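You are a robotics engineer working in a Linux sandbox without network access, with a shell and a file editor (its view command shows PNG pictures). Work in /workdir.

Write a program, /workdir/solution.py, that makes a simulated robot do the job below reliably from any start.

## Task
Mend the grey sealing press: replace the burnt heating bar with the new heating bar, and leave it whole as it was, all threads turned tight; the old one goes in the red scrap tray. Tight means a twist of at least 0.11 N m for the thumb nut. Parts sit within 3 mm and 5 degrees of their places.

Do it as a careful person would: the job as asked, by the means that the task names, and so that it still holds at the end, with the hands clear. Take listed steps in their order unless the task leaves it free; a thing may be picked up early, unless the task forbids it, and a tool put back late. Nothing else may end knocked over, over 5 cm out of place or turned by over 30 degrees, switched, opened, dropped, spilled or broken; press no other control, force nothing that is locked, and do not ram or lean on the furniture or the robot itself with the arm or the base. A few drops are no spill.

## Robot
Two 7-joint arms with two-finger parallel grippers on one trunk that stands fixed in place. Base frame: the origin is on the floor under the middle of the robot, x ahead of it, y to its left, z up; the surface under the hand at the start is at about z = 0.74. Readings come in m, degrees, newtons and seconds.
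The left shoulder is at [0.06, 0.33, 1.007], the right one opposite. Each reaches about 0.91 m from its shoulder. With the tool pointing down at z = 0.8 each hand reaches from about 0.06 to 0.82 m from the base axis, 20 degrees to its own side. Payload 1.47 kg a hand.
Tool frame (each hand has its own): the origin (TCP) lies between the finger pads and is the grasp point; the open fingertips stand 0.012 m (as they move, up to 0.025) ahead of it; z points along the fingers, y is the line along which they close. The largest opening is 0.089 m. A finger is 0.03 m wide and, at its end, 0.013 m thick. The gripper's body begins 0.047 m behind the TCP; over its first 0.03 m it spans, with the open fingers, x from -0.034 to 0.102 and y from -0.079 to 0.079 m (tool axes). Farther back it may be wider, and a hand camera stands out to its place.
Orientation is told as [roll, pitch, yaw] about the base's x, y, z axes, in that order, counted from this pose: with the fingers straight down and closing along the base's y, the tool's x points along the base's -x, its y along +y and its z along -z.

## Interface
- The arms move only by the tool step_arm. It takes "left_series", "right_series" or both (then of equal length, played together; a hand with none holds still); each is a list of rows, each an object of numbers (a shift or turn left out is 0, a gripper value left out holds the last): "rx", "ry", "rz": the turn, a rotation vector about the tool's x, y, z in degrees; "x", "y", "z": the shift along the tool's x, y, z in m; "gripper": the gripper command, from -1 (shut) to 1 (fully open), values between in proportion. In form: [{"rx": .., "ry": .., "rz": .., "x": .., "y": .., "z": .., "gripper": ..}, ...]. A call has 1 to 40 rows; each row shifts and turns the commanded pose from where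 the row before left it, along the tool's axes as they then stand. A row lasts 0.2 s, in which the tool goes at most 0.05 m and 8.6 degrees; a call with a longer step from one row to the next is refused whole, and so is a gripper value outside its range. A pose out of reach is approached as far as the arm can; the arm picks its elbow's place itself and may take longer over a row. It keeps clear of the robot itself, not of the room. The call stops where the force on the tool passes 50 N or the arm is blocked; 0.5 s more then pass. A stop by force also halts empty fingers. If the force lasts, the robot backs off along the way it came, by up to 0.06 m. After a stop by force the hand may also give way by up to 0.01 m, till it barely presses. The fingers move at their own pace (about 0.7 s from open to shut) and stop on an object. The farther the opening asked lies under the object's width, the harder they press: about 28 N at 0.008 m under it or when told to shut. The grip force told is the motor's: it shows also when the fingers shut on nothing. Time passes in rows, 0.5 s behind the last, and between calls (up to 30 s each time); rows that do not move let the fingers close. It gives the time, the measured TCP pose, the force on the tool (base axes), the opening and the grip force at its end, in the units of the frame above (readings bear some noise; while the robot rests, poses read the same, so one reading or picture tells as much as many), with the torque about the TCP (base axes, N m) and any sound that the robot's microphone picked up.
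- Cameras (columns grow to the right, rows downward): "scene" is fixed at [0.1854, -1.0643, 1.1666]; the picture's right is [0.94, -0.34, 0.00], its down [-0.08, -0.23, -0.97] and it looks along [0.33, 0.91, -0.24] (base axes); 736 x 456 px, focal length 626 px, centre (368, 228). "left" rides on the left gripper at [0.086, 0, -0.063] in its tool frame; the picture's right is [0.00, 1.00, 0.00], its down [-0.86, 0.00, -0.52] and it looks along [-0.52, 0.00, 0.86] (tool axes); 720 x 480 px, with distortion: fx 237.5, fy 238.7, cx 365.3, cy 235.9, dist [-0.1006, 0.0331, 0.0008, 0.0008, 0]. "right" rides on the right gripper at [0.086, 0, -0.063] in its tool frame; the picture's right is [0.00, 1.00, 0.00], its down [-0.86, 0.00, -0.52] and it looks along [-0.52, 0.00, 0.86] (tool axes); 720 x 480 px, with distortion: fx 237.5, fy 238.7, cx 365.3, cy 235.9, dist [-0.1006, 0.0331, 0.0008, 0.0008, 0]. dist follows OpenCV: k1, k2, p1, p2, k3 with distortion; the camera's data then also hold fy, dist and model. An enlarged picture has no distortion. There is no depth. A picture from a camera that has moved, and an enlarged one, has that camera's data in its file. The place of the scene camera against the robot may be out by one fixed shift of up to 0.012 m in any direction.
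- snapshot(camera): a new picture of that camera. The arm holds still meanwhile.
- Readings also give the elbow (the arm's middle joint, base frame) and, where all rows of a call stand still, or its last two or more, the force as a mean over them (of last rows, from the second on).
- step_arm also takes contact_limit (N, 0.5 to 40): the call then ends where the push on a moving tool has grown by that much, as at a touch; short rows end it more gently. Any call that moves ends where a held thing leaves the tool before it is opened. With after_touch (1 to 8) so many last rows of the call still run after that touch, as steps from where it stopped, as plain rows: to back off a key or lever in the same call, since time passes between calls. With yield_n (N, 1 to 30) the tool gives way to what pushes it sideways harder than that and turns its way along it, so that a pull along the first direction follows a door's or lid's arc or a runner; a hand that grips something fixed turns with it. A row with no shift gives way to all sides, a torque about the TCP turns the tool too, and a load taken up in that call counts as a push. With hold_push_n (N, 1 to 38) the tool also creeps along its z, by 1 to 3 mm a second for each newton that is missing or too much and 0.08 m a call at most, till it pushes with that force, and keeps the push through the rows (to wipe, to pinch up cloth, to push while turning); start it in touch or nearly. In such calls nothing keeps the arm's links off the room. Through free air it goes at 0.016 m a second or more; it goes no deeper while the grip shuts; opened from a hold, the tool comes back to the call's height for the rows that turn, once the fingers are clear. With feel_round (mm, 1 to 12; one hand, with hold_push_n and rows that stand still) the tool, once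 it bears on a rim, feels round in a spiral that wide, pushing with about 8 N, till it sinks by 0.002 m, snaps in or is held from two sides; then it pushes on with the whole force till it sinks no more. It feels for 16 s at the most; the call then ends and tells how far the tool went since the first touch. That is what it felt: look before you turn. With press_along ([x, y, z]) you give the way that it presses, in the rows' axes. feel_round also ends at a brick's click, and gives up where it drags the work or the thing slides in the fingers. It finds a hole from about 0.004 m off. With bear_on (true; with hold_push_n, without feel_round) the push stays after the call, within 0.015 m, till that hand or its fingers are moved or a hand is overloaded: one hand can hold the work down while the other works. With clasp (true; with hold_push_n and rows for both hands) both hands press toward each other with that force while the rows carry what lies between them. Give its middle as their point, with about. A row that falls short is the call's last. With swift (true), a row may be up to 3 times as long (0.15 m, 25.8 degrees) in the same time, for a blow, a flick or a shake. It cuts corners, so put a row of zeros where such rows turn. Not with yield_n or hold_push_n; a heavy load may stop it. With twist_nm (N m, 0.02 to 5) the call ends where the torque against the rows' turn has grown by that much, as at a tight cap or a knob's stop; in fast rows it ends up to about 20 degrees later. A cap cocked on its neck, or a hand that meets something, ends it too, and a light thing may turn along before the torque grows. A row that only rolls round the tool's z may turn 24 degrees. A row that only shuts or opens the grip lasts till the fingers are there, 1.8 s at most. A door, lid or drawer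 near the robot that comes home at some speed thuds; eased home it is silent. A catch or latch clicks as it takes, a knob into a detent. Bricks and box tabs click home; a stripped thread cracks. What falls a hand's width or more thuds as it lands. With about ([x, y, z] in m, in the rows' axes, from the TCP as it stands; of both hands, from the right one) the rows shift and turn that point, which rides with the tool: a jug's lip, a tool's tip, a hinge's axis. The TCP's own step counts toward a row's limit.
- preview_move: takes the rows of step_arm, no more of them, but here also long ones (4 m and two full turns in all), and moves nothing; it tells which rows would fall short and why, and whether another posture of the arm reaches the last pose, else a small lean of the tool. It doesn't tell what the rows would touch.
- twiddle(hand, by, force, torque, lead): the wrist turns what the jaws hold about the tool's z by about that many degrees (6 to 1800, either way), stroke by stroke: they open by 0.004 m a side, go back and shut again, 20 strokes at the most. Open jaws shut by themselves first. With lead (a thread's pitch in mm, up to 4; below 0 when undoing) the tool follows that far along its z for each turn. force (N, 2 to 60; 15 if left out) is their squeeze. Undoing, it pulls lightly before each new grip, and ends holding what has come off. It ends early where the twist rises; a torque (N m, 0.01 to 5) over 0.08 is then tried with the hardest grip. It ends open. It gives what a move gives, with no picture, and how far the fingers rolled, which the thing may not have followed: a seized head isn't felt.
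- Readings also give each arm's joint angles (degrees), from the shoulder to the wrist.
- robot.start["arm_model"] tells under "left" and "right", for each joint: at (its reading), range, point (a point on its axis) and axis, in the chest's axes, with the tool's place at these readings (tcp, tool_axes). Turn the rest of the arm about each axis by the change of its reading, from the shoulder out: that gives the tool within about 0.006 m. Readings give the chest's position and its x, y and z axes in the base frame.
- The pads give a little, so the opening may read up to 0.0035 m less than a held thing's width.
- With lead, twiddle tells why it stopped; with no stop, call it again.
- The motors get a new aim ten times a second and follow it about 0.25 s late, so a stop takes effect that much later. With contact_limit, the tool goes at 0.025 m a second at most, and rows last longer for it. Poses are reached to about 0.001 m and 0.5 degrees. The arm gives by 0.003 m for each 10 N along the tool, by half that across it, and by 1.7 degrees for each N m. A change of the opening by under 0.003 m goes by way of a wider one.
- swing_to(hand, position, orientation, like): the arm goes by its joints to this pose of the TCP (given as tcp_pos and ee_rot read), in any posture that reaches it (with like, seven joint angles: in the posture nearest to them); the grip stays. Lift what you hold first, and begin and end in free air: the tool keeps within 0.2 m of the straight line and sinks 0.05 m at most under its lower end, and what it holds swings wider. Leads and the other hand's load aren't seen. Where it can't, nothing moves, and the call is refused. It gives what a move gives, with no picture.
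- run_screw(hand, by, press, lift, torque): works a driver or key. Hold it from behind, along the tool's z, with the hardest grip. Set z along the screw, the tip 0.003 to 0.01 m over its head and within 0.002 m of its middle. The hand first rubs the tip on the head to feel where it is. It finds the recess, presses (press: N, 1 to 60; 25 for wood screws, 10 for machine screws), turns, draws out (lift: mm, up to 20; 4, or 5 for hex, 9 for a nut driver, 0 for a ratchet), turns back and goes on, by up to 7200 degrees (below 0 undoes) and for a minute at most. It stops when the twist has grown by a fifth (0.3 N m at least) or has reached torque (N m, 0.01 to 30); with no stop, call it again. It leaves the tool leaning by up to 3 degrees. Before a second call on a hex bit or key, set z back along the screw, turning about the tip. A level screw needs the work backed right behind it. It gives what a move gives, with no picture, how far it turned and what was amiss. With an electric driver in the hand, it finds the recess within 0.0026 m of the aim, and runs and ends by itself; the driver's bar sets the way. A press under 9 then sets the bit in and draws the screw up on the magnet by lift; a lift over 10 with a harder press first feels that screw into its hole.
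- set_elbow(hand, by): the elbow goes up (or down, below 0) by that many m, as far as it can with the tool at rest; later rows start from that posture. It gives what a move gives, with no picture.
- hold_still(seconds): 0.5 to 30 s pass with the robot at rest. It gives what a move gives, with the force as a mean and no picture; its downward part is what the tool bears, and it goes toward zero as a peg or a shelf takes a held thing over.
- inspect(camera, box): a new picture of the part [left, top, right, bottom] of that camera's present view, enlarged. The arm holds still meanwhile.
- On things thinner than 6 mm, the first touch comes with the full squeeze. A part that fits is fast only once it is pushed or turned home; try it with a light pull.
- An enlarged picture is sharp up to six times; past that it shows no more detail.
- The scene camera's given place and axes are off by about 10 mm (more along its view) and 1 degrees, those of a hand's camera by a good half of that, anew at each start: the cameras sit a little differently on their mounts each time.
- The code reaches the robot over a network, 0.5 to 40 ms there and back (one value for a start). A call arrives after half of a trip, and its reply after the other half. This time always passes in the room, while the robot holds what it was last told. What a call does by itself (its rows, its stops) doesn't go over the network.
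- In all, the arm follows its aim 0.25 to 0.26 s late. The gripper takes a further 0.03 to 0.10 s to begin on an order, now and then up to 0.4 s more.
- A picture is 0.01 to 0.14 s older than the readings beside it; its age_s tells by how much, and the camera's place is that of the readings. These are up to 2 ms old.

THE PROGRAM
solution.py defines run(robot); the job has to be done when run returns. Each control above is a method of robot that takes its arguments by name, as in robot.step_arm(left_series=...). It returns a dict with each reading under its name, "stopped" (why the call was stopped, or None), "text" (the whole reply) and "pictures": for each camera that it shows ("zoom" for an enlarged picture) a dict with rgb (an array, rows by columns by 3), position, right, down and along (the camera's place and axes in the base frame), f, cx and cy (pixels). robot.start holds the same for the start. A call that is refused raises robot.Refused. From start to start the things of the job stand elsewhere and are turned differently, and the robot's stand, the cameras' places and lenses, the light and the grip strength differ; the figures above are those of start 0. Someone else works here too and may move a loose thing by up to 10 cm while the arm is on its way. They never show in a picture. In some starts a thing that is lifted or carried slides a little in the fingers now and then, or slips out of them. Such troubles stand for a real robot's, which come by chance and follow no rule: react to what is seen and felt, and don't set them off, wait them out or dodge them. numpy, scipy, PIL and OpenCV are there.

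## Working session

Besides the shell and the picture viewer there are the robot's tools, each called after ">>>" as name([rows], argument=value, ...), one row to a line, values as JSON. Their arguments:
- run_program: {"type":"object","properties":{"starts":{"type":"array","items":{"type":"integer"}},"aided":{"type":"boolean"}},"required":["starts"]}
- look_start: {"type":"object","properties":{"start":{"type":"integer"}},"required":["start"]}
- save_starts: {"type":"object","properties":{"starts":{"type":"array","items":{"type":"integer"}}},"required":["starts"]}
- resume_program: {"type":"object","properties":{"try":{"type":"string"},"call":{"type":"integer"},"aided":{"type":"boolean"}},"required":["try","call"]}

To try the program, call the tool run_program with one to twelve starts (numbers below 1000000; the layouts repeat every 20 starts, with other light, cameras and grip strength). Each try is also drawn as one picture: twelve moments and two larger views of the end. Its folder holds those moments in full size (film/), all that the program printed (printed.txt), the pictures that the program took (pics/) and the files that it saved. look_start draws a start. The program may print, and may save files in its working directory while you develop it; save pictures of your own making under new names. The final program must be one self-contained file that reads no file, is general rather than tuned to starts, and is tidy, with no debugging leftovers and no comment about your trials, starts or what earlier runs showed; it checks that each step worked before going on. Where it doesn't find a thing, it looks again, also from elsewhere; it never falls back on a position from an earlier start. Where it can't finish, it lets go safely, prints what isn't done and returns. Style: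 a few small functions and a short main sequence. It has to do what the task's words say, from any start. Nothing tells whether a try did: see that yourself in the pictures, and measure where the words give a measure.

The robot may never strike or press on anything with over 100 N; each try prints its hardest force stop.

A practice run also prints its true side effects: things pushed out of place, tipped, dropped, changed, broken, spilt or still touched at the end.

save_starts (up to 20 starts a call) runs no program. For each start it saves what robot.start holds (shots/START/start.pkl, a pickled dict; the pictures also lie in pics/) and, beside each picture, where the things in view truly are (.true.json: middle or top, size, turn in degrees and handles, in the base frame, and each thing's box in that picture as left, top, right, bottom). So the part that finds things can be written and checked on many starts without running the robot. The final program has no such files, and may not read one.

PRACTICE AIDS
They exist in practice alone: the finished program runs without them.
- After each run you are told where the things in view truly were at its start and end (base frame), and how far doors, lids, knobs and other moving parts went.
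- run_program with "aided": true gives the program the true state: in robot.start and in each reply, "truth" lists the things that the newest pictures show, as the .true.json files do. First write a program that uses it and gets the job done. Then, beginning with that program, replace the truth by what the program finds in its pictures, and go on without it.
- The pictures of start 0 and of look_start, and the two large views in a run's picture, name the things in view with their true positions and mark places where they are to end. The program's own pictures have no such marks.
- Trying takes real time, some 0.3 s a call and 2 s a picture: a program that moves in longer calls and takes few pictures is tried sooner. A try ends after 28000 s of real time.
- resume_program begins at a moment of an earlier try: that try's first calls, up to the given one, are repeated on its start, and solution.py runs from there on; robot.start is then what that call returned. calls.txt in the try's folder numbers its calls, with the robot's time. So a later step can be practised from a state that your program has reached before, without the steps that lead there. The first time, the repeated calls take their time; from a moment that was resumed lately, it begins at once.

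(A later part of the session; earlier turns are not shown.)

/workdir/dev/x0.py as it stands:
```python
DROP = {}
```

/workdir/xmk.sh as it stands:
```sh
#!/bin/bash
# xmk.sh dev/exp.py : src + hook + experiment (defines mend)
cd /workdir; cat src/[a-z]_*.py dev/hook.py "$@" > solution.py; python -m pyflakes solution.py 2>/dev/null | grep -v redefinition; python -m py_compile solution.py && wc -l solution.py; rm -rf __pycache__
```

>>> run_program(starts=[1000,1001,1002,1003,1004,1005,1006,1007,1008,1009,1010,1011], aided=false)

```text
start 1000: the program ran to its end; ended at 1202 s after 838 calls; force stops 0; side effects: none; picture: runs/043_start1000/film.png
truly, at the start (base frame, m): grey press body middle [0.619, 0.068, 0.789], turned -82.0 degrees; new heating bar middle [0.484, 0.02, 0.756], turned -79.0 degrees; cloth cover middle [0.626, 0.049, 0.798], turned -82.0 degrees; press arm middle [0.624, 0.064, 0.827], turned -82.0 degrees; thumb nut middle [0.609, 0.164, 0.803], turned -82.0 degrees; thumb nut middle [0.643, -0.066, 0.803], turned -82.0 degrees; scrap tray top [0.567, -0.23, 0.744], turned 178.0 degrees; yellow sample cone middle [0.437, 0.315, 0.806], turned -90.0 degrees; blue sample cone middle [0.513, 0.315, 0.806], turned -90.0 degrees; red sample cone middle [0.589, 0.315, 0.806], turned -90.0 degrees; cone carrier middle [0.551, 0.315, 0.782], turned -90.0 degrees; card rest middle [0.484, 0.02, 0.746], turned -79.0 degrees; green sample cone middle [0.665, 0.315, 0.806], turned -90.0 degrees; toothpick pot middle [0.426, 0.47, 0.769], turned -90.0 degrees; red scrap tray middle [0.567, -0.23, 0.751], turned 178.0 degrees
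truly, at the end (base frame, m): grey press body middle [0.613, 0.067, 0.789], turned -81.0 degrees; new heating bar middle [0.62, 0.048, 0.796], turned -81.0 degrees; cloth cover middle [0.621, 0.049, 0.798], turned -81.0 degrees; press arm middle [0.617, 0.062, 0.827], turned -81.0 degrees; thumb nut middle [0.602, 0.163, 0.803], turned -54.0 degrees; thumb nut middle [0.638, -0.066, 0.803], turned -55.0 degrees; burnt heating bar middle [0.568, -0.229, 0.748], turned -2.0 degrees; scrap tray top [0.567, -0.23, 0.744], turned 178.0 degrees; yellow sample cone middle [0.437, 0.315, 0.806], turned -90.0 degrees; toothpick pot middle [0.426, 0.47, 0.769], turned -90.0 degrees; blue sample cone middle [0.513, 0.315, 0.806], turned -90.0 degrees; green t-shirt middle [0.406, -0.585, 0.762]; red sample cone middle [0.589, 0.315, 0.806], turned -90.0 degrees; cone carrier middle [0.551, 0.315, 0.782], turned -90.0 degrees; stand plinth middle [0.587, 0.53, 0.752], turned -90.0 degrees; green sample cone middle [0.665, 0.315, 0.806], turned -90.0 degrees
the fingers met something on their way; trying again
The press is mended, and the burnt bar is in the scrap tray.

start 1001: the program ran to its end; ended at 1159 s after 795 calls; force stops 0; side effects: none; picture: runs/043_start1001/film.png
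truly, at the start (base frame, m): grey press body middle [0.537, 0.102, 0.789], turned -77.0 degrees; new heating bar middle [0.385, 0.078, 0.756], turned -96.0 degrees; cloth cover middle [0.546, 0.083, 0.798], turned -77.0 degrees; press arm middle [0.542, 0.098, 0.827], turned -77.0 degrees; thumb nut middle [0.52, 0.196, 0.803], turned -77.0 degrees; thumb nut middle [0.572, -0.03, 0.803], turned -77.0 degrees; scrap tray top [0.496, -0.171, 0.744], turned 162.0 degrees; yellow sample cone middle [0.387, 0.365, 0.806], turned -90.0 degrees; blue sample cone middle [0.463, 0.365, 0.806], turned -90.0 degrees; red sample cone middle [0.539, 0.365, 0.806], turned -90.0 degrees; cone carrier middle [0.501, 0.365, 0.782], turned -90.0 degrees; red scrap tray middle [0.496, -0.171, 0.751], turned 162.0 degrees; card rest middle [0.385, 0.078, 0.746], turned -96.0 degrees; green sample cone middle [0.615, 0.365, 0.806], turned -90.0 degrees; toothpick pot middle [0.376, 0.52, 0.769], turned -90.0 degrees; leaflet middle [0.789, -0.05, 0.873], turned -93.0 degrees
truly, at the end (base frame, m): grey press body middle [0.537, 0.102, 0.789], turned -77.0 degrees; new heating bar middle [0.545, 0.083, 0.796], turned -77.0 degrees; cloth cover middle [0.545, 0.082, 0.798], turned -77.0 degrees; press arm middle [0.542, 0.097, 0.827], turned -77.0 degrees; thumb nut middle [0.519, 0.196, 0.803], turned -142.0 degrees; thumb nut middle [0.571, -0.03, 0.803], turned -27.0 degrees; burnt heating bar middle [0.497, -0.171, 0.748], turned -18.0 degrees; scrap tray top [0.496, -0.171, 0.744], turned 162.0 degrees; yellow sample cone middle [0.387, 0.365, 0.806], turned -90.0 degrees; blue sample cone middle [0.463, 0.365, 0.806], turned -90.0 degrees; toothpick pot middle [0.376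, 0.52, 0.769], turned -90.0 degrees; red sample cone middle [0.539, 0.365, 0.806], turned -90.0 degrees; green t-shirt middle [0.356, -0.535, 0.762]; cone carrier middle [0.501, 0.365, 0.782], turned -90.0 degrees; green sample cone middle [0.615, 0.365, 0.806], turned -90.0 degrees; stand plinth middle [0.537, 0.58, 0.752], turned -90.0 degrees
The press is mended, and the burnt bar is in the scrap tray.

start 1002: the program ran to its end; ended at 1225 s after 832 calls; force stops 0; side effects: none; picture: runs/043_start1002/film.png
truly, at the start (base frame, m): grey press body middle [0.614, -0.05, 0.789], turned -105.0 degrees; new heating bar middle [0.47, 0.267, 0.756], turned -112.0 degrees; cloth cover middle [0.613, -0.07, 0.798], turned -105.0 degrees; press arm middle [0.617, -0.056, 0.827], turned -105.0 degrees; thumb nut middle [0.643, 0.042, 0.803], turned -105.0 degrees; thumb nut middle [0.582, -0.182, 0.803], turned -105.0 degrees; scrap tray top [0.46, -0.033, 0.744], turned -87.0 degrees; card rest middle [0.47, 0.267, 0.746], turned -112.0 degrees; yellow sample cone middle [0.437, 0.415, 0.806], turned -90.0 degrees; blue sample cone middle [0.513, 0.415, 0.806], turned -90.0 degrees; green t-shirt middle [0.406, -0.485, 0.762]; red sample cone middle [0.589, 0.415, 0.806], turned -90.0 degrees; red scrap tray middle [0.46, -0.033, 0.751], turned -87.0 degrees; cone carrier middle [0.551, 0.415, 0.782], turned -90.0 degrees; red checked tea towel middle [0.643, -0.467, 0.759]; green sample cone middle [0.665, 0.415, 0.806], turned -90.0 degrees
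truly, at the end (base frame, m): grey press body middle [0.614, -0.05, 0.789], turned -105.0 degrees; new heating bar middle [0.612, -0.07, 0.796], turned -105.0 degrees; cloth cover middle [0.613, -0.071, 0.798], turned -105.0 degrees; press arm middle [0.616, -0.055, 0.827], turned -105.0 degrees; thumb nut middle [0.643, 0.042, 0.803], turned -80.0 degrees; thumb nut middle [0.582, -0.182, 0.803], turned -71.0 degrees; burnt heating bar middle [0.459, -0.032, 0.748], turned -87.0 degrees; scrap tray top [0.46, -0.033, 0.744], turned -87.0 degrees; yellow sample cone middle [0.437, 0.415, 0.806], turned -90.0 degrees; blue sample cone middle [0.513, 0.415, 0.806], turned -90.0 degrees; green t-shirt middle [0.406, -0.485, 0.762]; toothpick pot middle [0.426, 0.57, 0.769], turned -90.0 degrees; red sample cone middle [0.589, 0.415, 0.806], turned -90.0 degrees; cone carrier middle [0.551, 0.415, 0.782], turned -90.0 degrees; card rest middle [0.47, 0.267, 0.746], turned -112.0 degrees; green sample cone middle [0.665, 0.415, 0.806], turned -90.0 degrees
the fingers missed the thumb nut; trying again
The press is mended, and the burnt bar is in the scrap tray.

start 1003: the program ran to its end; ended at 1219 s after 912 calls; force stops 0; side effects: none; picture: runs/043_start1003/film.png
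truly, at the start (base frame, m): grey press body middle [0.615, -0.041, 0.789], turned -88.0 degrees; new heating bar middle [0.474, 0.069, 0.756], turned -62.0 degrees; cloth cover middle [0.619, -0.061, 0.798], turned -88.0 degrees; press arm middle [0.619, -0.046, 0.827], turned -88.0 degrees; thumb nut middle [0.616, 0.055, 0.803], turned -88.0 degrees; thumb nut middle [0.623, -0.177, 0.803], turned -88.0 degrees; scrap tray top [0.442, -0.162, 0.744], turned -59.0 degrees; blue sample cone middle [0.463, 0.315, 0.806], turned -90.0 degrees; card rest middle [0.474, 0.069, 0.746], turned -62.0 degrees; yellow sample cone middle [0.387, 0.315, 0.806], turned -90.0 degrees; red sample cone middle [0.539, 0.315, 0.806], turned -90.0 degrees; green sample cone middle [0.615, 0.315, 0.806], turned -90.0 degrees; cone carrier middle [0.501, 0.315, 0.782], turned -90.0 degrees; red scrap tray middle [0.442, -0.162, 0.751], turned -59.0 degrees; leaflet middle [0.785, -0.02, 0.873], turned -88.0 degrees
truly, at the end (base frame, m): grey press body middle [0.621, -0.041, 0.789], turned -85.0 degrees; new heating bar middle [0.626, -0.061, 0.796], turned -85.0 degrees; cloth cover middle [0.627, -0.061, 0.798], turned -85.0 degrees; press arm middle [0.625, -0.046, 0.827], turned -85.0 degrees; thumb nut middle [0.617, 0.055, 0.803], turned -152.0 degrees; thumb nut middle [0.637, -0.177, 0.803], turned -83.0 degrees; burnt heating bar middle [0.442, -0.162, 0.748], turned -60.0 degrees; scrap tray top [0.442, -0.162, 0.744], turned -59.0 degrees; yellow sample cone middle [0.387, 0.315, 0.806], turned -90.0 degrees; blue sample cone middle [0.463, 0.315, 0.806], turned -90.0 degrees; toothpick pot middle [0.376, 0.47, 0.769], turned -90.0 degrees; red sample cone middle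 [0.539, 0.315, 0.806], turned -90.0 degrees; green t-shirt middle [0.356, -0.585, 0.762]; cone carrier middle [0.501, 0.315, 0.782], turned -90.0 degrees; stand plinth middle [0.537, 0.53, 0.752], turned -90.0 degrees; green sample cone middle [0.615, 0.315, 0.806], turned -90.0 degrees
the cloth cover slipped out of the right hand; trying again
the cloth cover does not go down into its place; trying again
the fingers missed the thumb nut; trying again
The press is mended, and the burnt bar is in the scrap tray.

start 1004: the program ran to its end; ended at 1150 s after 783 calls; force stops 0; side effects: none; picture: runs/043_start1004/film.png
truly, at the start (base frame, m): grey press body middle [0.612, 0.032, 0.789], turned -88.0 degrees; new heating bar middle [0.491, 0.153, 0.756], turned -75.0 degrees; cloth cover middle [0.616, 0.012, 0.798], turned -88.0 degrees; press arm middle [0.616, 0.027, 0.827], turned -88.0 degrees; thumb nut middle [0.612, 0.128, 0.803], turned -88.0 degrees; thumb nut middle [0.621, -0.104, 0.803], turned -88.0 degrees; scrap tray top [0.434, -0.154, 0.744], turned -90.0 degrees; yellow sample cone middle [0.437, 0.315, 0.806], turned -90.0 degrees; blue sample cone middle [0.513, 0.315, 0.806], turned -90.0 degrees; red sample cone middle [0.589, 0.315, 0.806], turned -90.0 degrees; cone carrier middle [0.551, 0.315, 0.782], turned -90.0 degrees; green sample cone middle [0.665, 0.315, 0.806], turned -90.0 degrees; card rest middle [0.491, 0.153, 0.746], turned -75.0 degrees; red scrap tray middle [0.434, -0.154, 0.751], turned -90.0 degrees; toothpick pot middle [0.426, 0.47, 0.769], turned -90.0 degrees; stand plinth middle [0.587, 0.53, 0.752], turned -90.0 degrees
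truly, at the end (base frame, m): grey press body middle [0.611, 0.031, 0.789], turned -87.0 degrees; new heating bar middle [0.615, 0.011, 0.796], turned -87.0 degrees; cloth cover middle [0.616, 0.012, 0.798], turned -87.0 degrees; press arm middle [0.615, 0.026, 0.827], turned -87.0 degrees; thumb nut middle [0.61, 0.127, 0.803], turned -66.0 degrees; thumb nut middle [0.621, -0.105, 0.803], turned -62.0 degrees; burnt heating bar middle [0.435, -0.154, 0.748], turned -91.0 degrees; scrap tray top [0.434, -0.154, 0.744], turned -90.0 degrees; yellow sample cone middle [0.437, 0.315, 0.806], turned -90.0 degrees; toothpick pot middle [0.426, 0.47, 0.769], turned -90.0 degrees; blue sample cone middle [0.513, 0.315, 0.806], turned -90.0 degrees; green t-shirt middle [0.406, -0.585, 0.762]; red sample cone middle [0.589, 0.315, 0.806], turned -90.0 degrees; cone carrier middle [0.551, 0.315, 0.782], turned -90.0 degrees; stand plinth middle [0.587, 0.53, 0.752], turned -90.0 degrees; green sample cone middle [0.665, 0.315, 0.806], turned -90.0 degrees
The press is mended, and the burnt bar is in the scrap tray.

start 1005: the program ran to its end; ended at 1105 s after 805 calls; force stops 0; side effects: none; picture: runs/043_start1005/film.png
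truly, at the start (base frame, m): grey press body middle [0.61, 0.109, 0.789], turned -75.0 degrees; new heating bar middle [0.449, 0.296, 0.756], turned -111.0 degrees; cloth cover middle [0.619, 0.091, 0.798], turned -75.0 degrees; press arm middle [0.616, 0.106, 0.827], turned -75.0 degrees; thumb nut middle [0.589, 0.203, 0.803], turned -75.0 degrees; thumb nut middle [0.65, -0.021, 0.803], turned -75.0 degrees; scrap tray top [0.436, -0.018, 0.744], turned -101.0 degrees; red scrap tray middle [0.436, -0.018, 0.751], turned -101.0 degrees; card rest middle [0.449, 0.296, 0.746], turned -111.0 degrees; yellow sample cone middle [0.437, 0.465, 0.806], turned -90.0 degrees; blue sample cone middle [0.513, 0.465, 0.806], turned -90.0 degrees; red sample cone middle [0.589, 0.465, 0.806], turned -90.0 degrees; green t-shirt middle [0.406, -0.435, 0.762]; cone carrier middle [0.551, 0.465, 0.782], turned -90.0 degrees; red checked tea towel middle [0.643, -0.417, 0.759]; green sample cone middle [0.665, 0.465, 0.806], turned -90.0 degrees
truly, at the end (base frame, m): grey press body middle [0.61, 0.109, 0.789], turned -75.0 degrees; new heating bar middle [0.619, 0.091, 0.796], turned -75.0 degrees; cloth cover middle [0.619, 0.091, 0.798], turned -74.0 degrees; press arm middle [0.614, 0.105, 0.827], turned -75.0 degrees; thumb nut middle [0.588, 0.203, 0.803], turned -53.0 degrees; thumb nut middle [0.65, -0.021, 0.803], turned -90.0 degrees; burnt heating bar middle [0.435, -0.019, 0.748], turned -101.0 degrees; scrap tray top [0.436, -0.018, 0.744], turned -101.0 degrees; yellow sample cone middle [0.437, 0.465, 0.806], turned -90.0 degrees; blue sample cone middle [0.513, 0.465, 0.806], turned -90.0 degrees; green t-shirt middle [0.406, -0.435, 0.762]; red sample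 cone middle [0.589, 0.465, 0.806], turned -90.0 degrees; cone carrier middle [0.551, 0.465, 0.782], turned -90.0 degrees; toothpick pot middle [0.426, 0.62, 0.769], turned -90.0 degrees; card rest middle [0.449, 0.296, 0.746], turned -111.0 degrees; green sample cone middle [0.665, 0.465, 0.806], turned -90.0 degrees
the cloth cover slipped out of the left hand; trying again
The press is mended, and the burnt bar is in the scrap tray.

start 1006: the program ran to its end; ended at 1284 s after 885 calls; force stops 0; side effects: none; picture: runs/043_start1006/film.png
truly, at the start (base frame, m): grey press body middle [0.608, 0.064, 0.789], turned -93.0 degrees; new heating bar middle [0.493, 0.186, 0.756], turned -89.0 degrees; cloth cover middle [0.611, 0.044, 0.798], turned -93.0 degrees; press arm middle [0.612, 0.059, 0.827], turned -93.0 degrees; thumb nut middle [0.616, 0.16, 0.803], turned -93.0 degrees; thumb nut middle [0.606, -0.072, 0.803], turned -93.0 degrees; scrap tray top [0.486, -0.091, 0.744], turned -88.0 degrees; yellow sample cone middle [0.487, 0.415, 0.806], turned -90.0 degrees; red scrap tray middle [0.486, -0.091, 0.751], turned -88.0 degrees; blue sample cone middle [0.563, 0.415, 0.806], turned -90.0 degrees; card rest middle [0.493, 0.186, 0.746], turned -89.0 degrees; red sample cone middle [0.639, 0.415, 0.806], turned -90.0 degrees; cone carrier middle [0.601, 0.415, 0.782], turned -90.0 degrees; green t-shirt middle [0.456, -0.485, 0.762]; green sample cone middle [0.715, 0.415, 0.806], turned -90.0 degrees; toothpick pot middle [0.476, 0.57, 0.769], turned -90.0 degrees
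truly, at the end (base frame, m): grey press body middle [0.607, 0.065, 0.789], turned -93.0 degrees; new heating bar middle [0.611, 0.044, 0.796], turned -93.0 degrees; cloth cover middle [0.611, 0.045, 0.798], turned -93.0 degrees; press arm middle [0.611, 0.06, 0.827], turned -93.0 degrees; thumb nut middle [0.616, 0.161, 0.803], turned -31.0 degrees; thumb nut middle [0.605, -0.071, 0.803], turned -66.0 degrees; burnt heating bar middle [0.487, -0.092, 0.748], turned -88.0 degrees; scrap tray top [0.486, -0.091, 0.744], turned -88.0 degrees; yellow sample cone middle [0.487, 0.415, 0.806], turned -90.0 degrees; blue sample cone middle [0.563, 0.415, 0.806], turned -90.0 degrees; green t-shirt middle [0.456, -0.485, 0.762]; toothpick pot middle [0.476, 0.57, 0.769], turned -90.0 degrees; red sample cone middle [0.639, 0.415, 0.806], turned -90.0 degrees; cone carrier middle [0.601, 0.415, 0.782], turned -90.0 degrees; green sample cone middle [0.715, 0.415, 0.806], turned -90.0 degrees; card rest middle [0.492, 0.186, 0.746], turned -89.0 degrees
the fingers met something on their way; trying again
The press is mended, and the burnt bar is in the scrap tray.

start 1007: the program ran to its end; ended at 1114 s after 786 calls; force stops 0; side effects: none; picture: runs/043_start1007/film.png
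truly, at the start (base frame, m): grey press body middle [0.557, 0.016, 0.789], turned -91.0 degrees; new heating bar middle [0.408, 0.205, 0.756], turned -121.0 degrees; cloth cover middle [0.56, -0.004, 0.798], turned -91.0 degrees; press arm middle [0.561, 0.011, 0.827], turned -91.0 degrees; thumb nut middle [0.563, 0.112, 0.803], turned -91.0 degrees; thumb nut middle [0.557, -0.12, 0.803], turned -91.0 degrees; scrap tray top [0.416, -0.105, 0.744], turned -102.0 degrees; yellow sample cone middle [0.387, 0.365, 0.806], turned -90.0 degrees; red scrap tray middle [0.416, -0.105, 0.751], turned -102.0 degrees; blue sample cone middle [0.463, 0.365, 0.806], turned -90.0 degrees; red sample cone middle [0.539, 0.365, 0.806], turned -90.0 degrees; card rest middle [0.408, 0.205, 0.746], turned -121.0 degrees; cone carrier middle [0.501, 0.365, 0.782], turned -90.0 degrees; green sample cone middle [0.615, 0.365, 0.806], turned -90.0 degrees; green t-shirt middle [0.356, -0.535, 0.762]; toothpick pot middle [0.376, 0.52, 0.769], turned -90.0 degrees
truly, at the end (base frame, m): grey press body middle [0.556, 0.016, 0.789], turned -92.0 degrees; new heating bar middle [0.56, -0.004, 0.796], turned -92.0 degrees; cloth cover middle [0.56, -0.004, 0.798], turned -92.0 degrees; press arm middle [0.56, 0.011, 0.827], turned -92.0 degrees; thumb nut middle [0.563, 0.112, 0.803], turned -73.0 degrees; thumb nut middle [0.556, -0.12, 0.803], turned -68.0 degrees; burnt heating bar middle [0.417, -0.105, 0.748], turned -102.0 degrees; scrap tray top [0.416, -0.105, 0.744], turned -102.0 degrees; yellow sample cone middle [0.387, 0.365, 0.806], turned -90.0 degrees; blue sample cone middle [0.463, 0.365, 0.806], turned -90.0 degrees; toothpick pot middle [0.376, 0.52, 0.769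], turned -90.0 degrees; red sample cone middle [0.539, 0.365, 0.806], turned -90.0 degrees; green t-shirt middle [0.356, -0.535, 0.762]; cone carrier middle [0.501, 0.365, 0.782], turned -90.0 degrees; green sample cone middle [0.615, 0.365, 0.806], turned -90.0 degrees; stand plinth middle [0.537, 0.58, 0.752], turned -90.0 degrees
The press is mended, and the burnt bar is in the scrap tray.

start 1008: the program ran to its end; ended at 1189 s after 825 calls; force stops 0; side effects: none; picture: runs/043_start1008/film.png
truly, at the start (base frame, m): grey press body middle [0.594, 0.074, 0.789], turned -75.0 degrees; new heating bar middle [0.433, 0.285, 0.756], turned -112.0 degrees; cloth cover middle [0.603, 0.056, 0.798], turned -75.0 degrees; press arm middle [0.599, 0.071, 0.827], turned -75.0 degrees; thumb nut middle [0.573, 0.168, 0.803], turned -75.0 degrees; thumb nut middle [0.633, -0.056, 0.803], turned -75.0 degrees; scrap tray top [0.432, 0.001, 0.744], turned -98.0 degrees; card rest middle [0.433, 0.285, 0.746], turned -112.0 degrees; yellow sample cone middle [0.437, 0.465, 0.806], turned -90.0 degrees; red scrap tray middle [0.432, 0.001, 0.751], turned -98.0 degrees; blue sample cone middle [0.513, 0.465, 0.806], turned -90.0 degrees; red sample cone middle [0.589, 0.465, 0.806], turned -90.0 degrees; cone carrier middle [0.551, 0.465, 0.782], turned -90.0 degrees; green sample cone middle [0.665, 0.465, 0.806], turned -90.0 degrees
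truly, at the end (base frame, m): grey press body middle [0.594, 0.074, 0.789], turned -75.0 degrees; new heating bar middle [0.603, 0.056, 0.796], turned -75.0 degrees; cloth cover middle [0.603, 0.056, 0.798], turned -75.0 degrees; press arm middle [0.598, 0.07, 0.827], turned -75.0 degrees; thumb nut middle [0.573, 0.168, 0.803], turned 34.0 degrees; thumb nut middle [0.632, -0.057, 0.803], turned -83.0 degrees; burnt heating bar middle [0.433, 0.001, 0.748], turned -98.0 degrees; scrap tray top [0.432, 0.001, 0.744], turned -98.0 degrees; yellow sample cone middle [0.437, 0.465, 0.806], turned -90.0 degrees; blue sample cone middle [0.513, 0.465, 0.806], turned -90.0 degrees; green t-shirt middle [0.406, -0.435, 0.762]; red sample cone middle [0.589, 0.465, 0.806], turned -90.0 degrees; cone carrier middle [0.551, 0.465, 0.782], turned -90.0 degrees; toothpick pot middle [0.426, 0.62, 0.769], turned -90.0 degrees; card rest middle [0.433, 0.285, 0.746], turned -112.0 degrees; green sample cone middle [0.665, 0.465, 0.806], turned -90.0 degrees
the thumb nut is not tight; trying again
The press is mended, and the burnt bar is in the scrap tray.

start 1009: the program ran to its end; ended at 1092 s after 767 calls; force stops 0; side effects: none; picture: runs/043_start1009/film.png
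truly, at the start (base frame, m): grey press body middle [0.625, 0.0, 0.789], turned -72.0 degrees; new heating bar middle [0.46, 0.223, 0.756], turned -79.0 degrees; cloth cover middle [0.635, -0.018, 0.798], turned -72.0 degrees; press arm middle [0.631, -0.004, 0.827], turned -72.0 degrees; thumb nut middle [0.599, 0.092, 0.803], turned -72.0 degrees; thumb nut middle [0.672, -0.128, 0.803], turned -72.0 degrees; scrap tray top [0.464, -0.042, 0.744], turned -91.0 degrees; card rest middle [0.46, 0.223, 0.746], turned -79.0 degrees; red scrap tray middle [0.464, -0.042, 0.751], turned -91.0 degrees; yellow sample cone middle [0.437, 0.415, 0.806], turned -90.0 degrees; blue sample cone middle [0.513, 0.415, 0.806], turned -90.0 degrees; red sample cone middle [0.589, 0.415, 0.806], turned -90.0 degrees; cone carrier middle [0.551, 0.415, 0.782], turned -90.0 degrees; green sample cone middle [0.665, 0.415, 0.806], turned -90.0 degrees; green t-shirt middle [0.406, -0.485, 0.762]; red checked tea towel middle [0.643, -0.467, 0.759]
truly, at the end (base frame, m): grey press body middle [0.624, 0.001, 0.789], turned -72.0 degrees; new heating bar middle [0.634, -0.017, 0.796], turned -72.0 degrees; cloth cover middle [0.634, -0.016, 0.798], turned -72.0 degrees; press arm middle [0.629, -0.002, 0.827], turned -72.0 degrees; thumb nut middle [0.598, 0.093, 0.803], turned -118.0 degrees; thumb nut middle [0.671, -0.127, 0.803], turned -9.0 degrees; burnt heating bar middle [0.464, -0.043, 0.748], turned -91.0 degrees; scrap tray top [0.464, -0.042, 0.744], turned -91.0 degrees; yellow sample cone middle [0.437, 0.415, 0.806], turned -90.0 degrees; blue sample cone middle [0.513, 0.415, 0.806], turned -90.0 degrees; green t-shirt middle [0.406, -0.485, 0.762]; toothpick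 pot middle [0.426, 0.57, 0.769], turned -90.0 degrees; red sample cone middle [0.589, 0.415, 0.806], turned -90.0 degrees; cone carrier middle [0.551, 0.415, 0.782], turned -90.0 degrees; green sample cone middle [0.665, 0.415, 0.806], turned -90.0 degrees; card rest middle [0.459, 0.223, 0.746], turned -79.0 degrees
The press is mended, and the burnt bar is in the scrap tray.

start 1010: the program ran to its end; ended at 1206 s after 852 calls; force stops 0; side effects: none; picture: runs/043_start1010/film.png
truly, at the start (base frame, m): grey press body middle [0.541, -0.009, 0.789], turned -88.0 degrees; new heating bar middle [0.378, 0.194, 0.756], turned -103.0 degrees; cloth cover middle [0.545, -0.029, 0.798], turned -88.0 degrees; press arm middle [0.545, -0.014, 0.827], turned -88.0 degrees; thumb nut middle [0.542, 0.087, 0.803], turned -88.0 degrees; thumb nut middle [0.548, -0.145, 0.803], turned -88.0 degrees; scrap tray top [0.399, -0.106, 0.744], turned -82.0 degrees; blue sample cone middle [0.463, 0.365, 0.806], turned -90.0 degrees; yellow sample cone middle [0.387, 0.365, 0.806], turned -90.0 degrees; red scrap tray middle [0.399, -0.106, 0.751], turned -82.0 degrees; card rest middle [0.378, 0.194, 0.746], turned -103.0 degrees; red sample cone middle [0.539, 0.365, 0.806], turned -90.0 degrees; cone carrier middle [0.501, 0.365, 0.782], turned -90.0 degrees; green sample cone middle [0.615, 0.365, 0.806], turned -90.0 degrees; leaflet middle [0.749, -0.009, 0.873], turned -79.0 degrees
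truly, at the end (base frame, m): grey press body middle [0.539, -0.01, 0.789], turned -88.0 degrees; new heating bar middle [0.544, -0.03, 0.796], turned -88.0 degrees; cloth cover middle [0.544, -0.03, 0.798], turned -88.0 degrees; press arm middle [0.542, -0.015, 0.827], turned -88.0 degrees; thumb nut middle [0.54, 0.086, 0.803], turned -67.0 degrees; thumb nut middle [0.547, -0.146, 0.803], turned -107.0 degrees; burnt heating bar middle [0.399, -0.106, 0.748], turned -82.0 degrees; scrap tray top [0.399, -0.106, 0.744], turned -82.0 degrees; yellow sample cone middle [0.387, 0.365, 0.806], turned -90.0 degrees; blue sample cone middle [0.463, 0.365, 0.806], turned -90.0 degrees; toothpick pot middle [0.376, 0.52, 0.769], turned -90.0 degrees; red sample cone middle [0.539, 0.365, 0.806], turned -90.0 degrees; green t-shirt middle [0.356, -0.535, 0.762]; cone carrier middle [0.501, 0.365, 0.782], turned -90.0 degrees; green sample cone middle [0.615, 0.365, 0.806], turned -90.0 degrees; stand plinth middle [0.537, 0.58, 0.752], turned -90.0 degrees
The press is mended, and the burnt bar is in the scrap tray.

start 1011: the program ran to its end; ended at 1259 s after 854 calls; force stops 0; side effects: none; picture: runs/043_start1011/film.png
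truly, at the start (base frame, m): grey press body middle [0.576, -0.085, 0.789], turned -74.0 degrees; new heating bar middle [0.4, 0.204, 0.756], turned -69.0 degrees; cloth cover middle [0.586, -0.103, 0.798], turned -74.0 degrees; press arm middle [0.581, -0.089, 0.827], turned -74.0 degrees; thumb nut middle [0.553, 0.008, 0.803], turned -74.0 degrees; thumb nut middle [0.618, -0.214, 0.803], turned -74.0 degrees; scrap tray top [0.388, -0.113, 0.744], turned -96.0 degrees; card rest middle [0.4, 0.204, 0.746], turned -69.0 degrees; blue sample cone middle [0.463, 0.365, 0.806], turned -90.0 degrees; yellow sample cone middle [0.387, 0.365, 0.806], turned -90.0 degrees; red sample cone middle [0.539, 0.365, 0.806], turned -90.0 degrees; cone carrier middle [0.501, 0.365, 0.782], turned -90.0 degrees; green sample cone middle [0.615, 0.365, 0.806], turned -90.0 degrees; red scrap tray middle [0.388, -0.113, 0.751], turned -96.0 degrees; leaflet middle [0.791, -0.029, 0.873], turned -89.0 degrees
truly, at the end (base frame, m): grey press body middle [0.576, -0.085, 0.789], turned -74.0 degrees; new heating bar middle [0.585, -0.103, 0.796], turned -74.0 degrees; cloth cover middle [0.584, -0.103, 0.798], turned -74.0 degrees; press arm middle [0.58, -0.089, 0.827], turned -73.0 degrees; thumb nut middle [0.552, 0.008, 0.803], turned -5.0 degrees; thumb nut middle [0.618, -0.214, 0.803], turned -49.0 degrees; burnt heating bar middle [0.388, -0.112, 0.748], turned -96.0 degrees; scrap tray top [0.388, -0.113, 0.744], turned -96.0 degrees; yellow sample cone middle [0.387, 0.365, 0.806], turned -90.0 degrees; blue sample cone middle [0.463, 0.365, 0.806], turned -90.0 degrees; toothpick pot middle [0.376, 0.52, 0.769], turned -90.0 degrees; red sample cone middle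 [0.539, 0.365, 0.806], turned -90.0 degrees; green t-shirt middle [0.356, -0.535, 0.762]; cone carrier middle [0.501, 0.365, 0.782], turned -90.0 degrees; green sample cone middle [0.615, 0.365, 0.806], turned -90.0 degrees; stand plinth middle [0.537, 0.58, 0.752], turned -90.0 degrees
The press is mended, and the burnt bar is in the scrap tray.
```

View /workdir/runs/043_start1008/film.png

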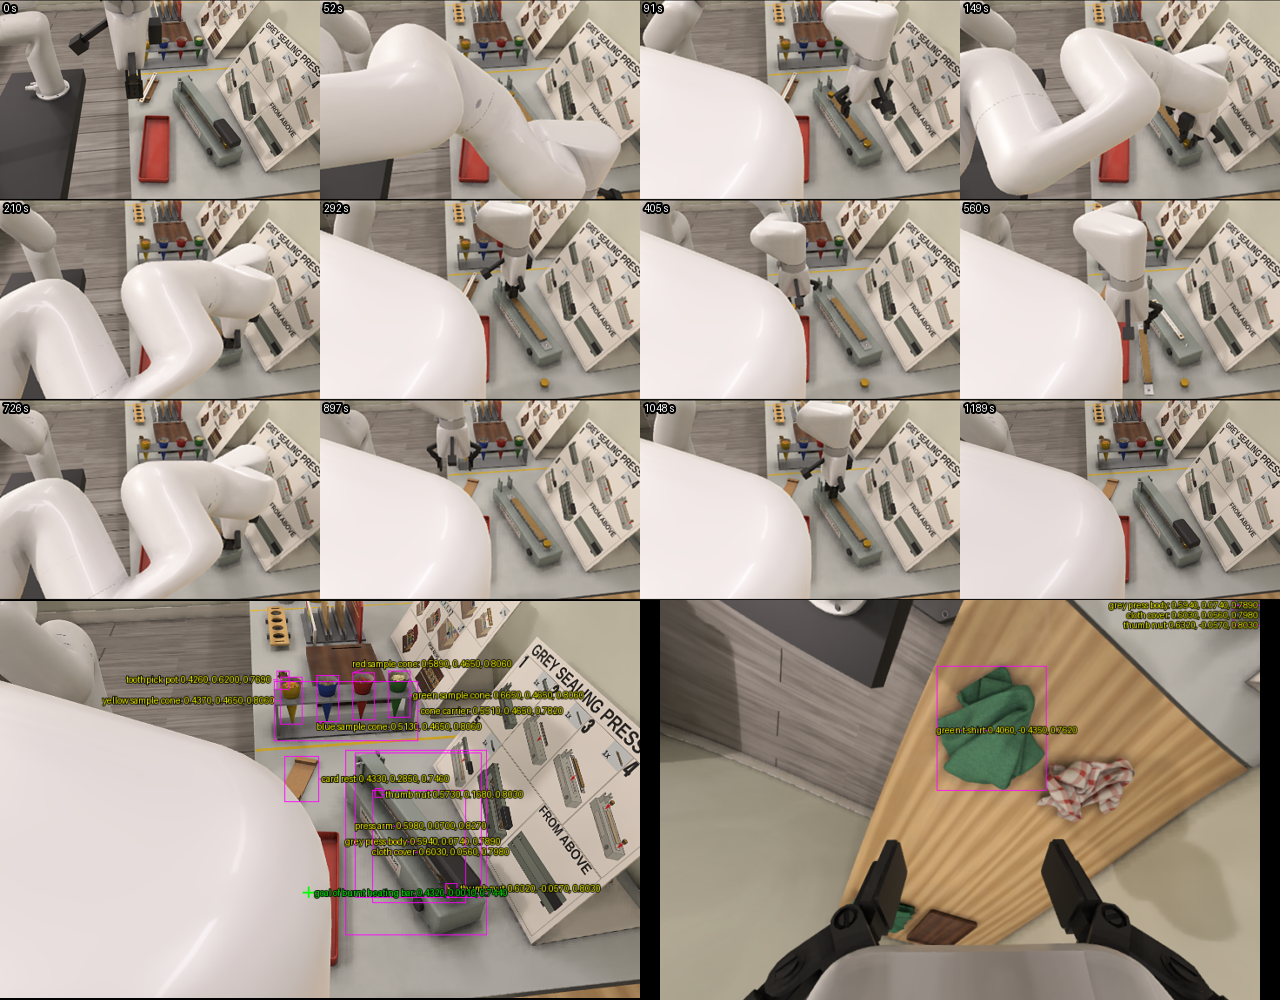

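View /workdir/runs/043_start1003/film.png

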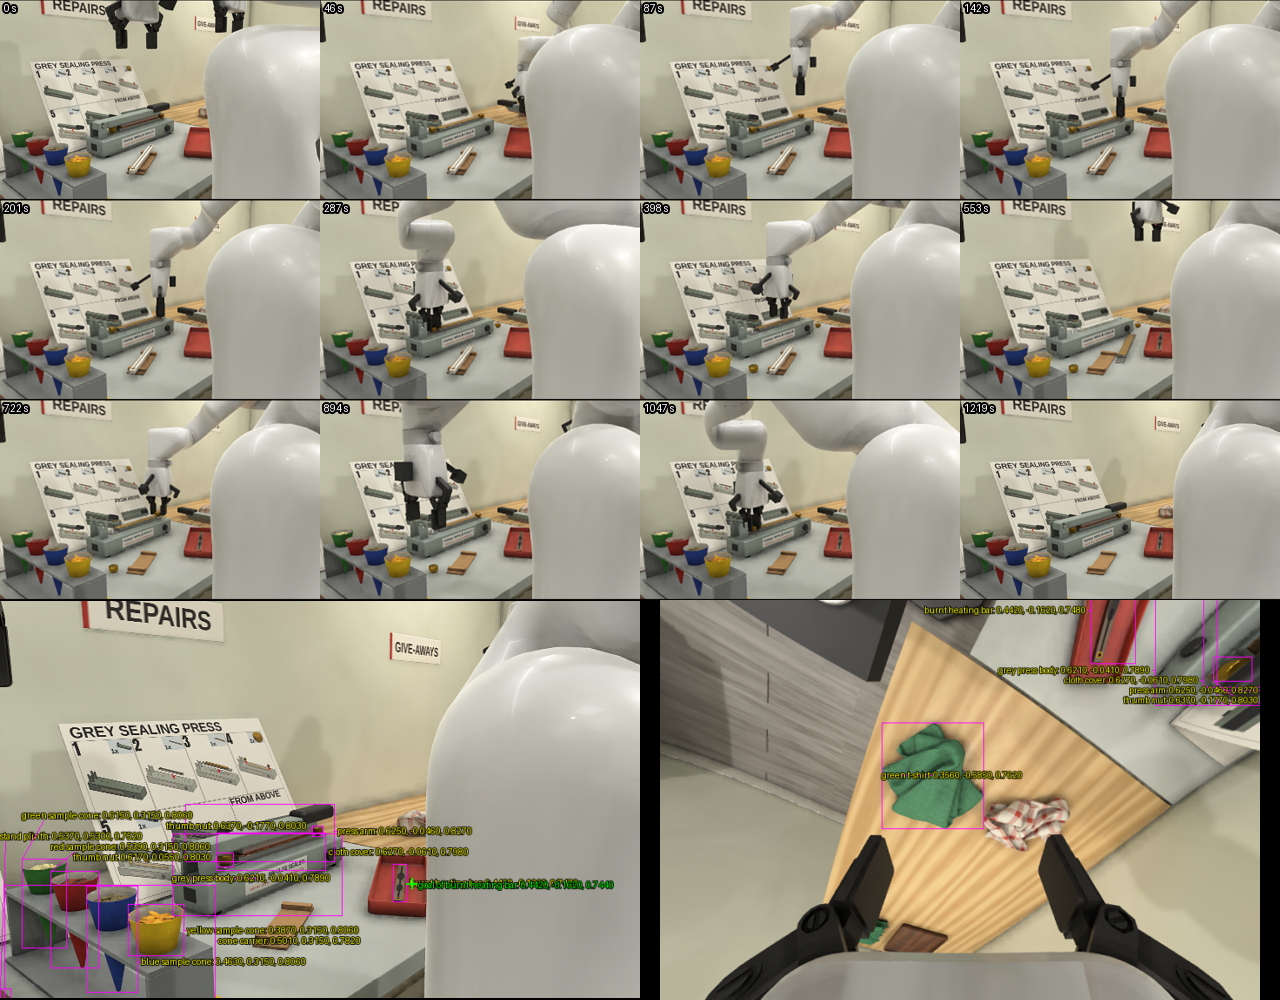

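```bash
cd /workdir; ls runs/043_start1008 ; ls runs/043_start1008/pics | wc -l; ls runs/043_start1008/pics | tail -5; tail -5 runs/043_start1008/calls.txt; cat runs/043_start1008/printed.txt; cat dev/hook.py | head -120
```

```text
calls.txt
film
film.png
pics
printed.txt
solution.py
272
867_zoom.png
877_zoom.json
877_zoom.png
880_zoom.json
880_zoom.png
821 1182.6 s hold_still
822 1182.6 s inspect
823 1183.6 s step_arm
824 1184.3 s step_arm
825 1189.0 s step_arm
the thumb nut is not tight; trying again
The press is mended, and the burnt bar is in the scrap tray.


# ---- dev hook
import pickle, builtins, traceback
_log = open('log.txt', 'w')
def log(*a): builtins.print(*a, file=_log, flush=True)
def print(*a): log('PRINT', *a); builtins.print(f"[#{Spy.me.n}]", *a)
np.set_printoptions(precision=4, suppress=True, linewidth=200)
CAP = 1300
class Spy:
    def __init__(s, robot): Spy.me = s; s.robot, s.start, s.Refused, s.n, s.pics, s.last, s.tag, s.truth, s.fits = robot, robot.start, robot.Refused, 0, [], robot.start, '', {}, []; s.drop, s.drops = False, 0; s.rng = np.random.default_rng(int(robot.start['pictures'].get('left', {'rgb': np.zeros(1)})['rgb'].sum()))
    def __getattr__(s, name):
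        def call(**k):
            if s.n > CAP: raise RuntimeError('call cap')
            if s.drop and name == 'step_arm':
                s.drop = False; key = next(a for a in k if 'series' in a); rows = [dict(r) for r in k[key][:s.rng.integers(len(k[key])) + 1]]
                rows[-1]['gripper'] = 2 * (s.last[key[:-7] + '_gripper_width'] + 0.008) / OPEN - 1
                s.n += 1; s.robot.step_arm(**{key: rows}); k = {key: [{'gripper': -1}]}; print('INJECTED DROP after row', len(rows))
            s.n += 1; r = getattr(s.robot, name)(**k)
            if 'time_s' in r: s.last = r
            if r.get('truth'): s.truth = r['truth']
            if name == 'inspect':
                r['pictures']['zoom']['idx'] = len(s.pics); pic = dict(r['pictures']['zoom']); pic.pop('rgb'); side = k['camera']
                s.pics.append(dict(pic, n=s.n, tag=s.tag, side=side, box=k['box'], p=s.last.get(side + '_tcp_pos'), rot=s.last.get(side + '_ee_rot'), w=s.last.get(side + '_gripper_width'), truth=r.get('truth')))
            elif name == 'swing_to': log(f"  #{s.n} SWING {k['hand']}", r[k['hand'] + '_joint angles'], r[k['hand'] + '_tcp_pos'])
            elif name == 'step_arm':
                side = 'left' if 'left_series' in k else 'right'; g = lambda n: np.array(r[side + '_' + n]); rows = k[side + '_series']
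                opt = {a: b for a, b in k.items() if 'series' not in a}
                extra = [l[:160] for l in r['text'].split('\n') if not l.startswith(('left_', 'right_', 'chest', 'time', 'stopped')) and 'joints allow' not in l]
                log(f"  #{s.n} t={r['time_s']} {side[0]} {len(rows)}{' g' if 'gripper' in rows[0] else ''} {opt or ''} p={g('tcp_pos')} r={g('ee_rot')} F={g('contact_force')} Tz={g('torque')[2]} w={g('gripper_width')} q={g('joint angles')[:3]} {'STOP ' + r['stopped'][:90] if r['stopped'] else ''} {extra or ''}")
            return r
        return call
def _fmt(f): return f"{(f[:3, 3] * 1000).round(1)} {Rotation.from_matrix(f[:3, :3]).as_euler('xyz', degrees=True).round(1)}"
_view_init = View.__init__
def _vi(self, picture, camera, tint): _view_init(self, picture, camera, tint); self.idx, self.tint, self.hidden = picture['idx'], tint, []
View.__init__ = _vi
_hide = View.hide
def _hd(self, points): _hide(self, points); self.hidden.append(points)
View.hide = _hd
_fit = fit
def fit(outlines, views, start, freedom, reach):
    frame = _fit(outlines, views, start, freedom, reach); s = Spy.me
    name = next((k for k, v in globals().items() if isinstance(v, Shape) and v.outlines is outlines), 'FINGERS')
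    want = dict(ARM='cloth cover|press arm', COVER='cloth cover', NEW_BAR='new heating bar', OLD_BAR='burnt heating bar', NUT='thumb nut', TRAY='red scrap tray', PINS='grey press body', NUTS='thumb nut').get(name, '').split('|')
    tr = [t for t in s.truth if t['name'] in want and 'centre' in t]
    log(f"FIT {len(s.fits)} {name} {'hand' if freedom is IN_FINGERS else 'flat' if freedom is FLAT else 'loose'} {_fmt(frame)} moved {(between(start, frame)[:3] * 1000).round(1)} agree {[round(float(agreement([o], frame, views)), 2) for o in outlines]}", [(t['centre'], t['yaw'], t['tilt']) for t in tr])
    s.fits.append(dict(name=name, start=start, frame=frame, freedom=freedom, n=s.n, views=[(v.idx, v.camera, v.tint, v.hidden) for v in views], truth=s.truth))
    return frame
def _name_of(marks):
    for k, v in globals().items():
        if isinstance(v, Shape):
            if v.marks is marks: return k
            for l in v.lies:
                if l.marks is marks: return f'{k}/{l.roll}'
_cands = candidates
def candidates(bench, part, views, fallen, barred):
    r = list(_cands(bench, part, views, fallen, barred))
    log('SEARCH', part.name, [v.idx for v in views], ' | '.join('%.2f %s %s %d' % (s, l and l.roll, (f[:3, 3] * 1000).round().astype(int), yaw_of(f)) for s, f, l in sorted(r, key=lambda c: -c[0])[:3]))
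    return r
_home = home_in
def home_in(marks, views, guess, overhang):
    r = _home(marks, views, guess, overhang); s = Spy.me
    log('HOME', _name_of(marks), '%.2f' % r[0], _fmt(r[1]), [v.idx for v in views])
    s.fits.append(dict(name='HOME ' + _name_of(marks), start=guess, frame=r[1], freedom=None, n=s.n, views=[(v.idx, v.camera, v.tint, v.hidden) for v in views], truth=s.truth))
    return r
def _truth_of(part):
    want = part.name.replace('scrap tray', 'red scrap tray')
    return [(t['centre'], t['yaw'], t['tilt']) for t in Spy.me.truth if t['name'] == want and 'centre' in t]
def _wrap(name):
    f = globals()[name]
    def g(*a, **k):
        log(f"STEP {name} #{Spy.me.n} t={Spy.me.last['time_s']}", [(x.name + (f' lie {x.lie.roll}' if x.lie else '') + ('' if x.frame is None else ' ' + _fmt(x.frame))) if isinstance(x, Part) else x.side if isinstance(x, Hand) else _fmt(x) for x in a if isinstance(x, (Part, Hand)) or (isinstance(x, np.ndarray) and x.shape == (4, 4))])
        r = f(*a, **k)
        if name == 'peer': log('PEER', _fmt(r[0]), r[1] and r[1].roll, _truth_of(a[2]))
        if name == 'choose_parking': log('PARK', _fmt(r))
        return r
    globals()[name] = g
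for _n in ('move', 'put', 'pick', 'screw_down', 'peer', 'rake', 'hand_over', 'lay_aside', 'choose_parking'): _wrap(_n)
_plan = plan_parking
def plan_parking(bench, parts):
    pickle.dump(dict(grey=bench.grey, wood=bench.wood, bay=bench.bay, ground=bench.ground, frames=[p.frame for p in (bench.press, bench.tray, *bench.parts)]), open('chart.pkl', 'wb'))
    _plan(bench, parts)
DROP = {'press arm': 0.6, 'cloth cover': 0.5, 'new heating bar': 0.6, 'burnt heating bar': 0.0, 'thumb nut': 0.0}
_carry, _seen = carry, set()
def carry(bench, hand, target):
    s = Spy.me; key = (id(hand.part), hand.part.parking is None)
    if key not in _seen and s.rng.random() < DROP.get(hand.part.name, 0): s.drop = True
    _seen.add(key)
    try: _carry(bench, hand, target)
    finally: s.drop = False
_run = run
def run(robot):
    s = Spy(robot)
    if not all(k in s.start.get('pictures', {}) for k in ('left', 'right')):
        s.start = dict(s.start, pictures={k: robot.snapshot(camera=k)['pictures'][k] for k in ('left', 'right')})
    try: _run(s)
    except Exception: log(traceback.format_exc()); raise
    finally: pickle.dump(s.pics, open('pics.pkl', 'wb')); pickle.dump(s.fits, open('fits.pkl', 'wb'))
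```

```bash
cd /workdir; cp solution.py dev/final_043.py; ./xmk.sh dev/x0.py
```

```text
1514 solution.py
```

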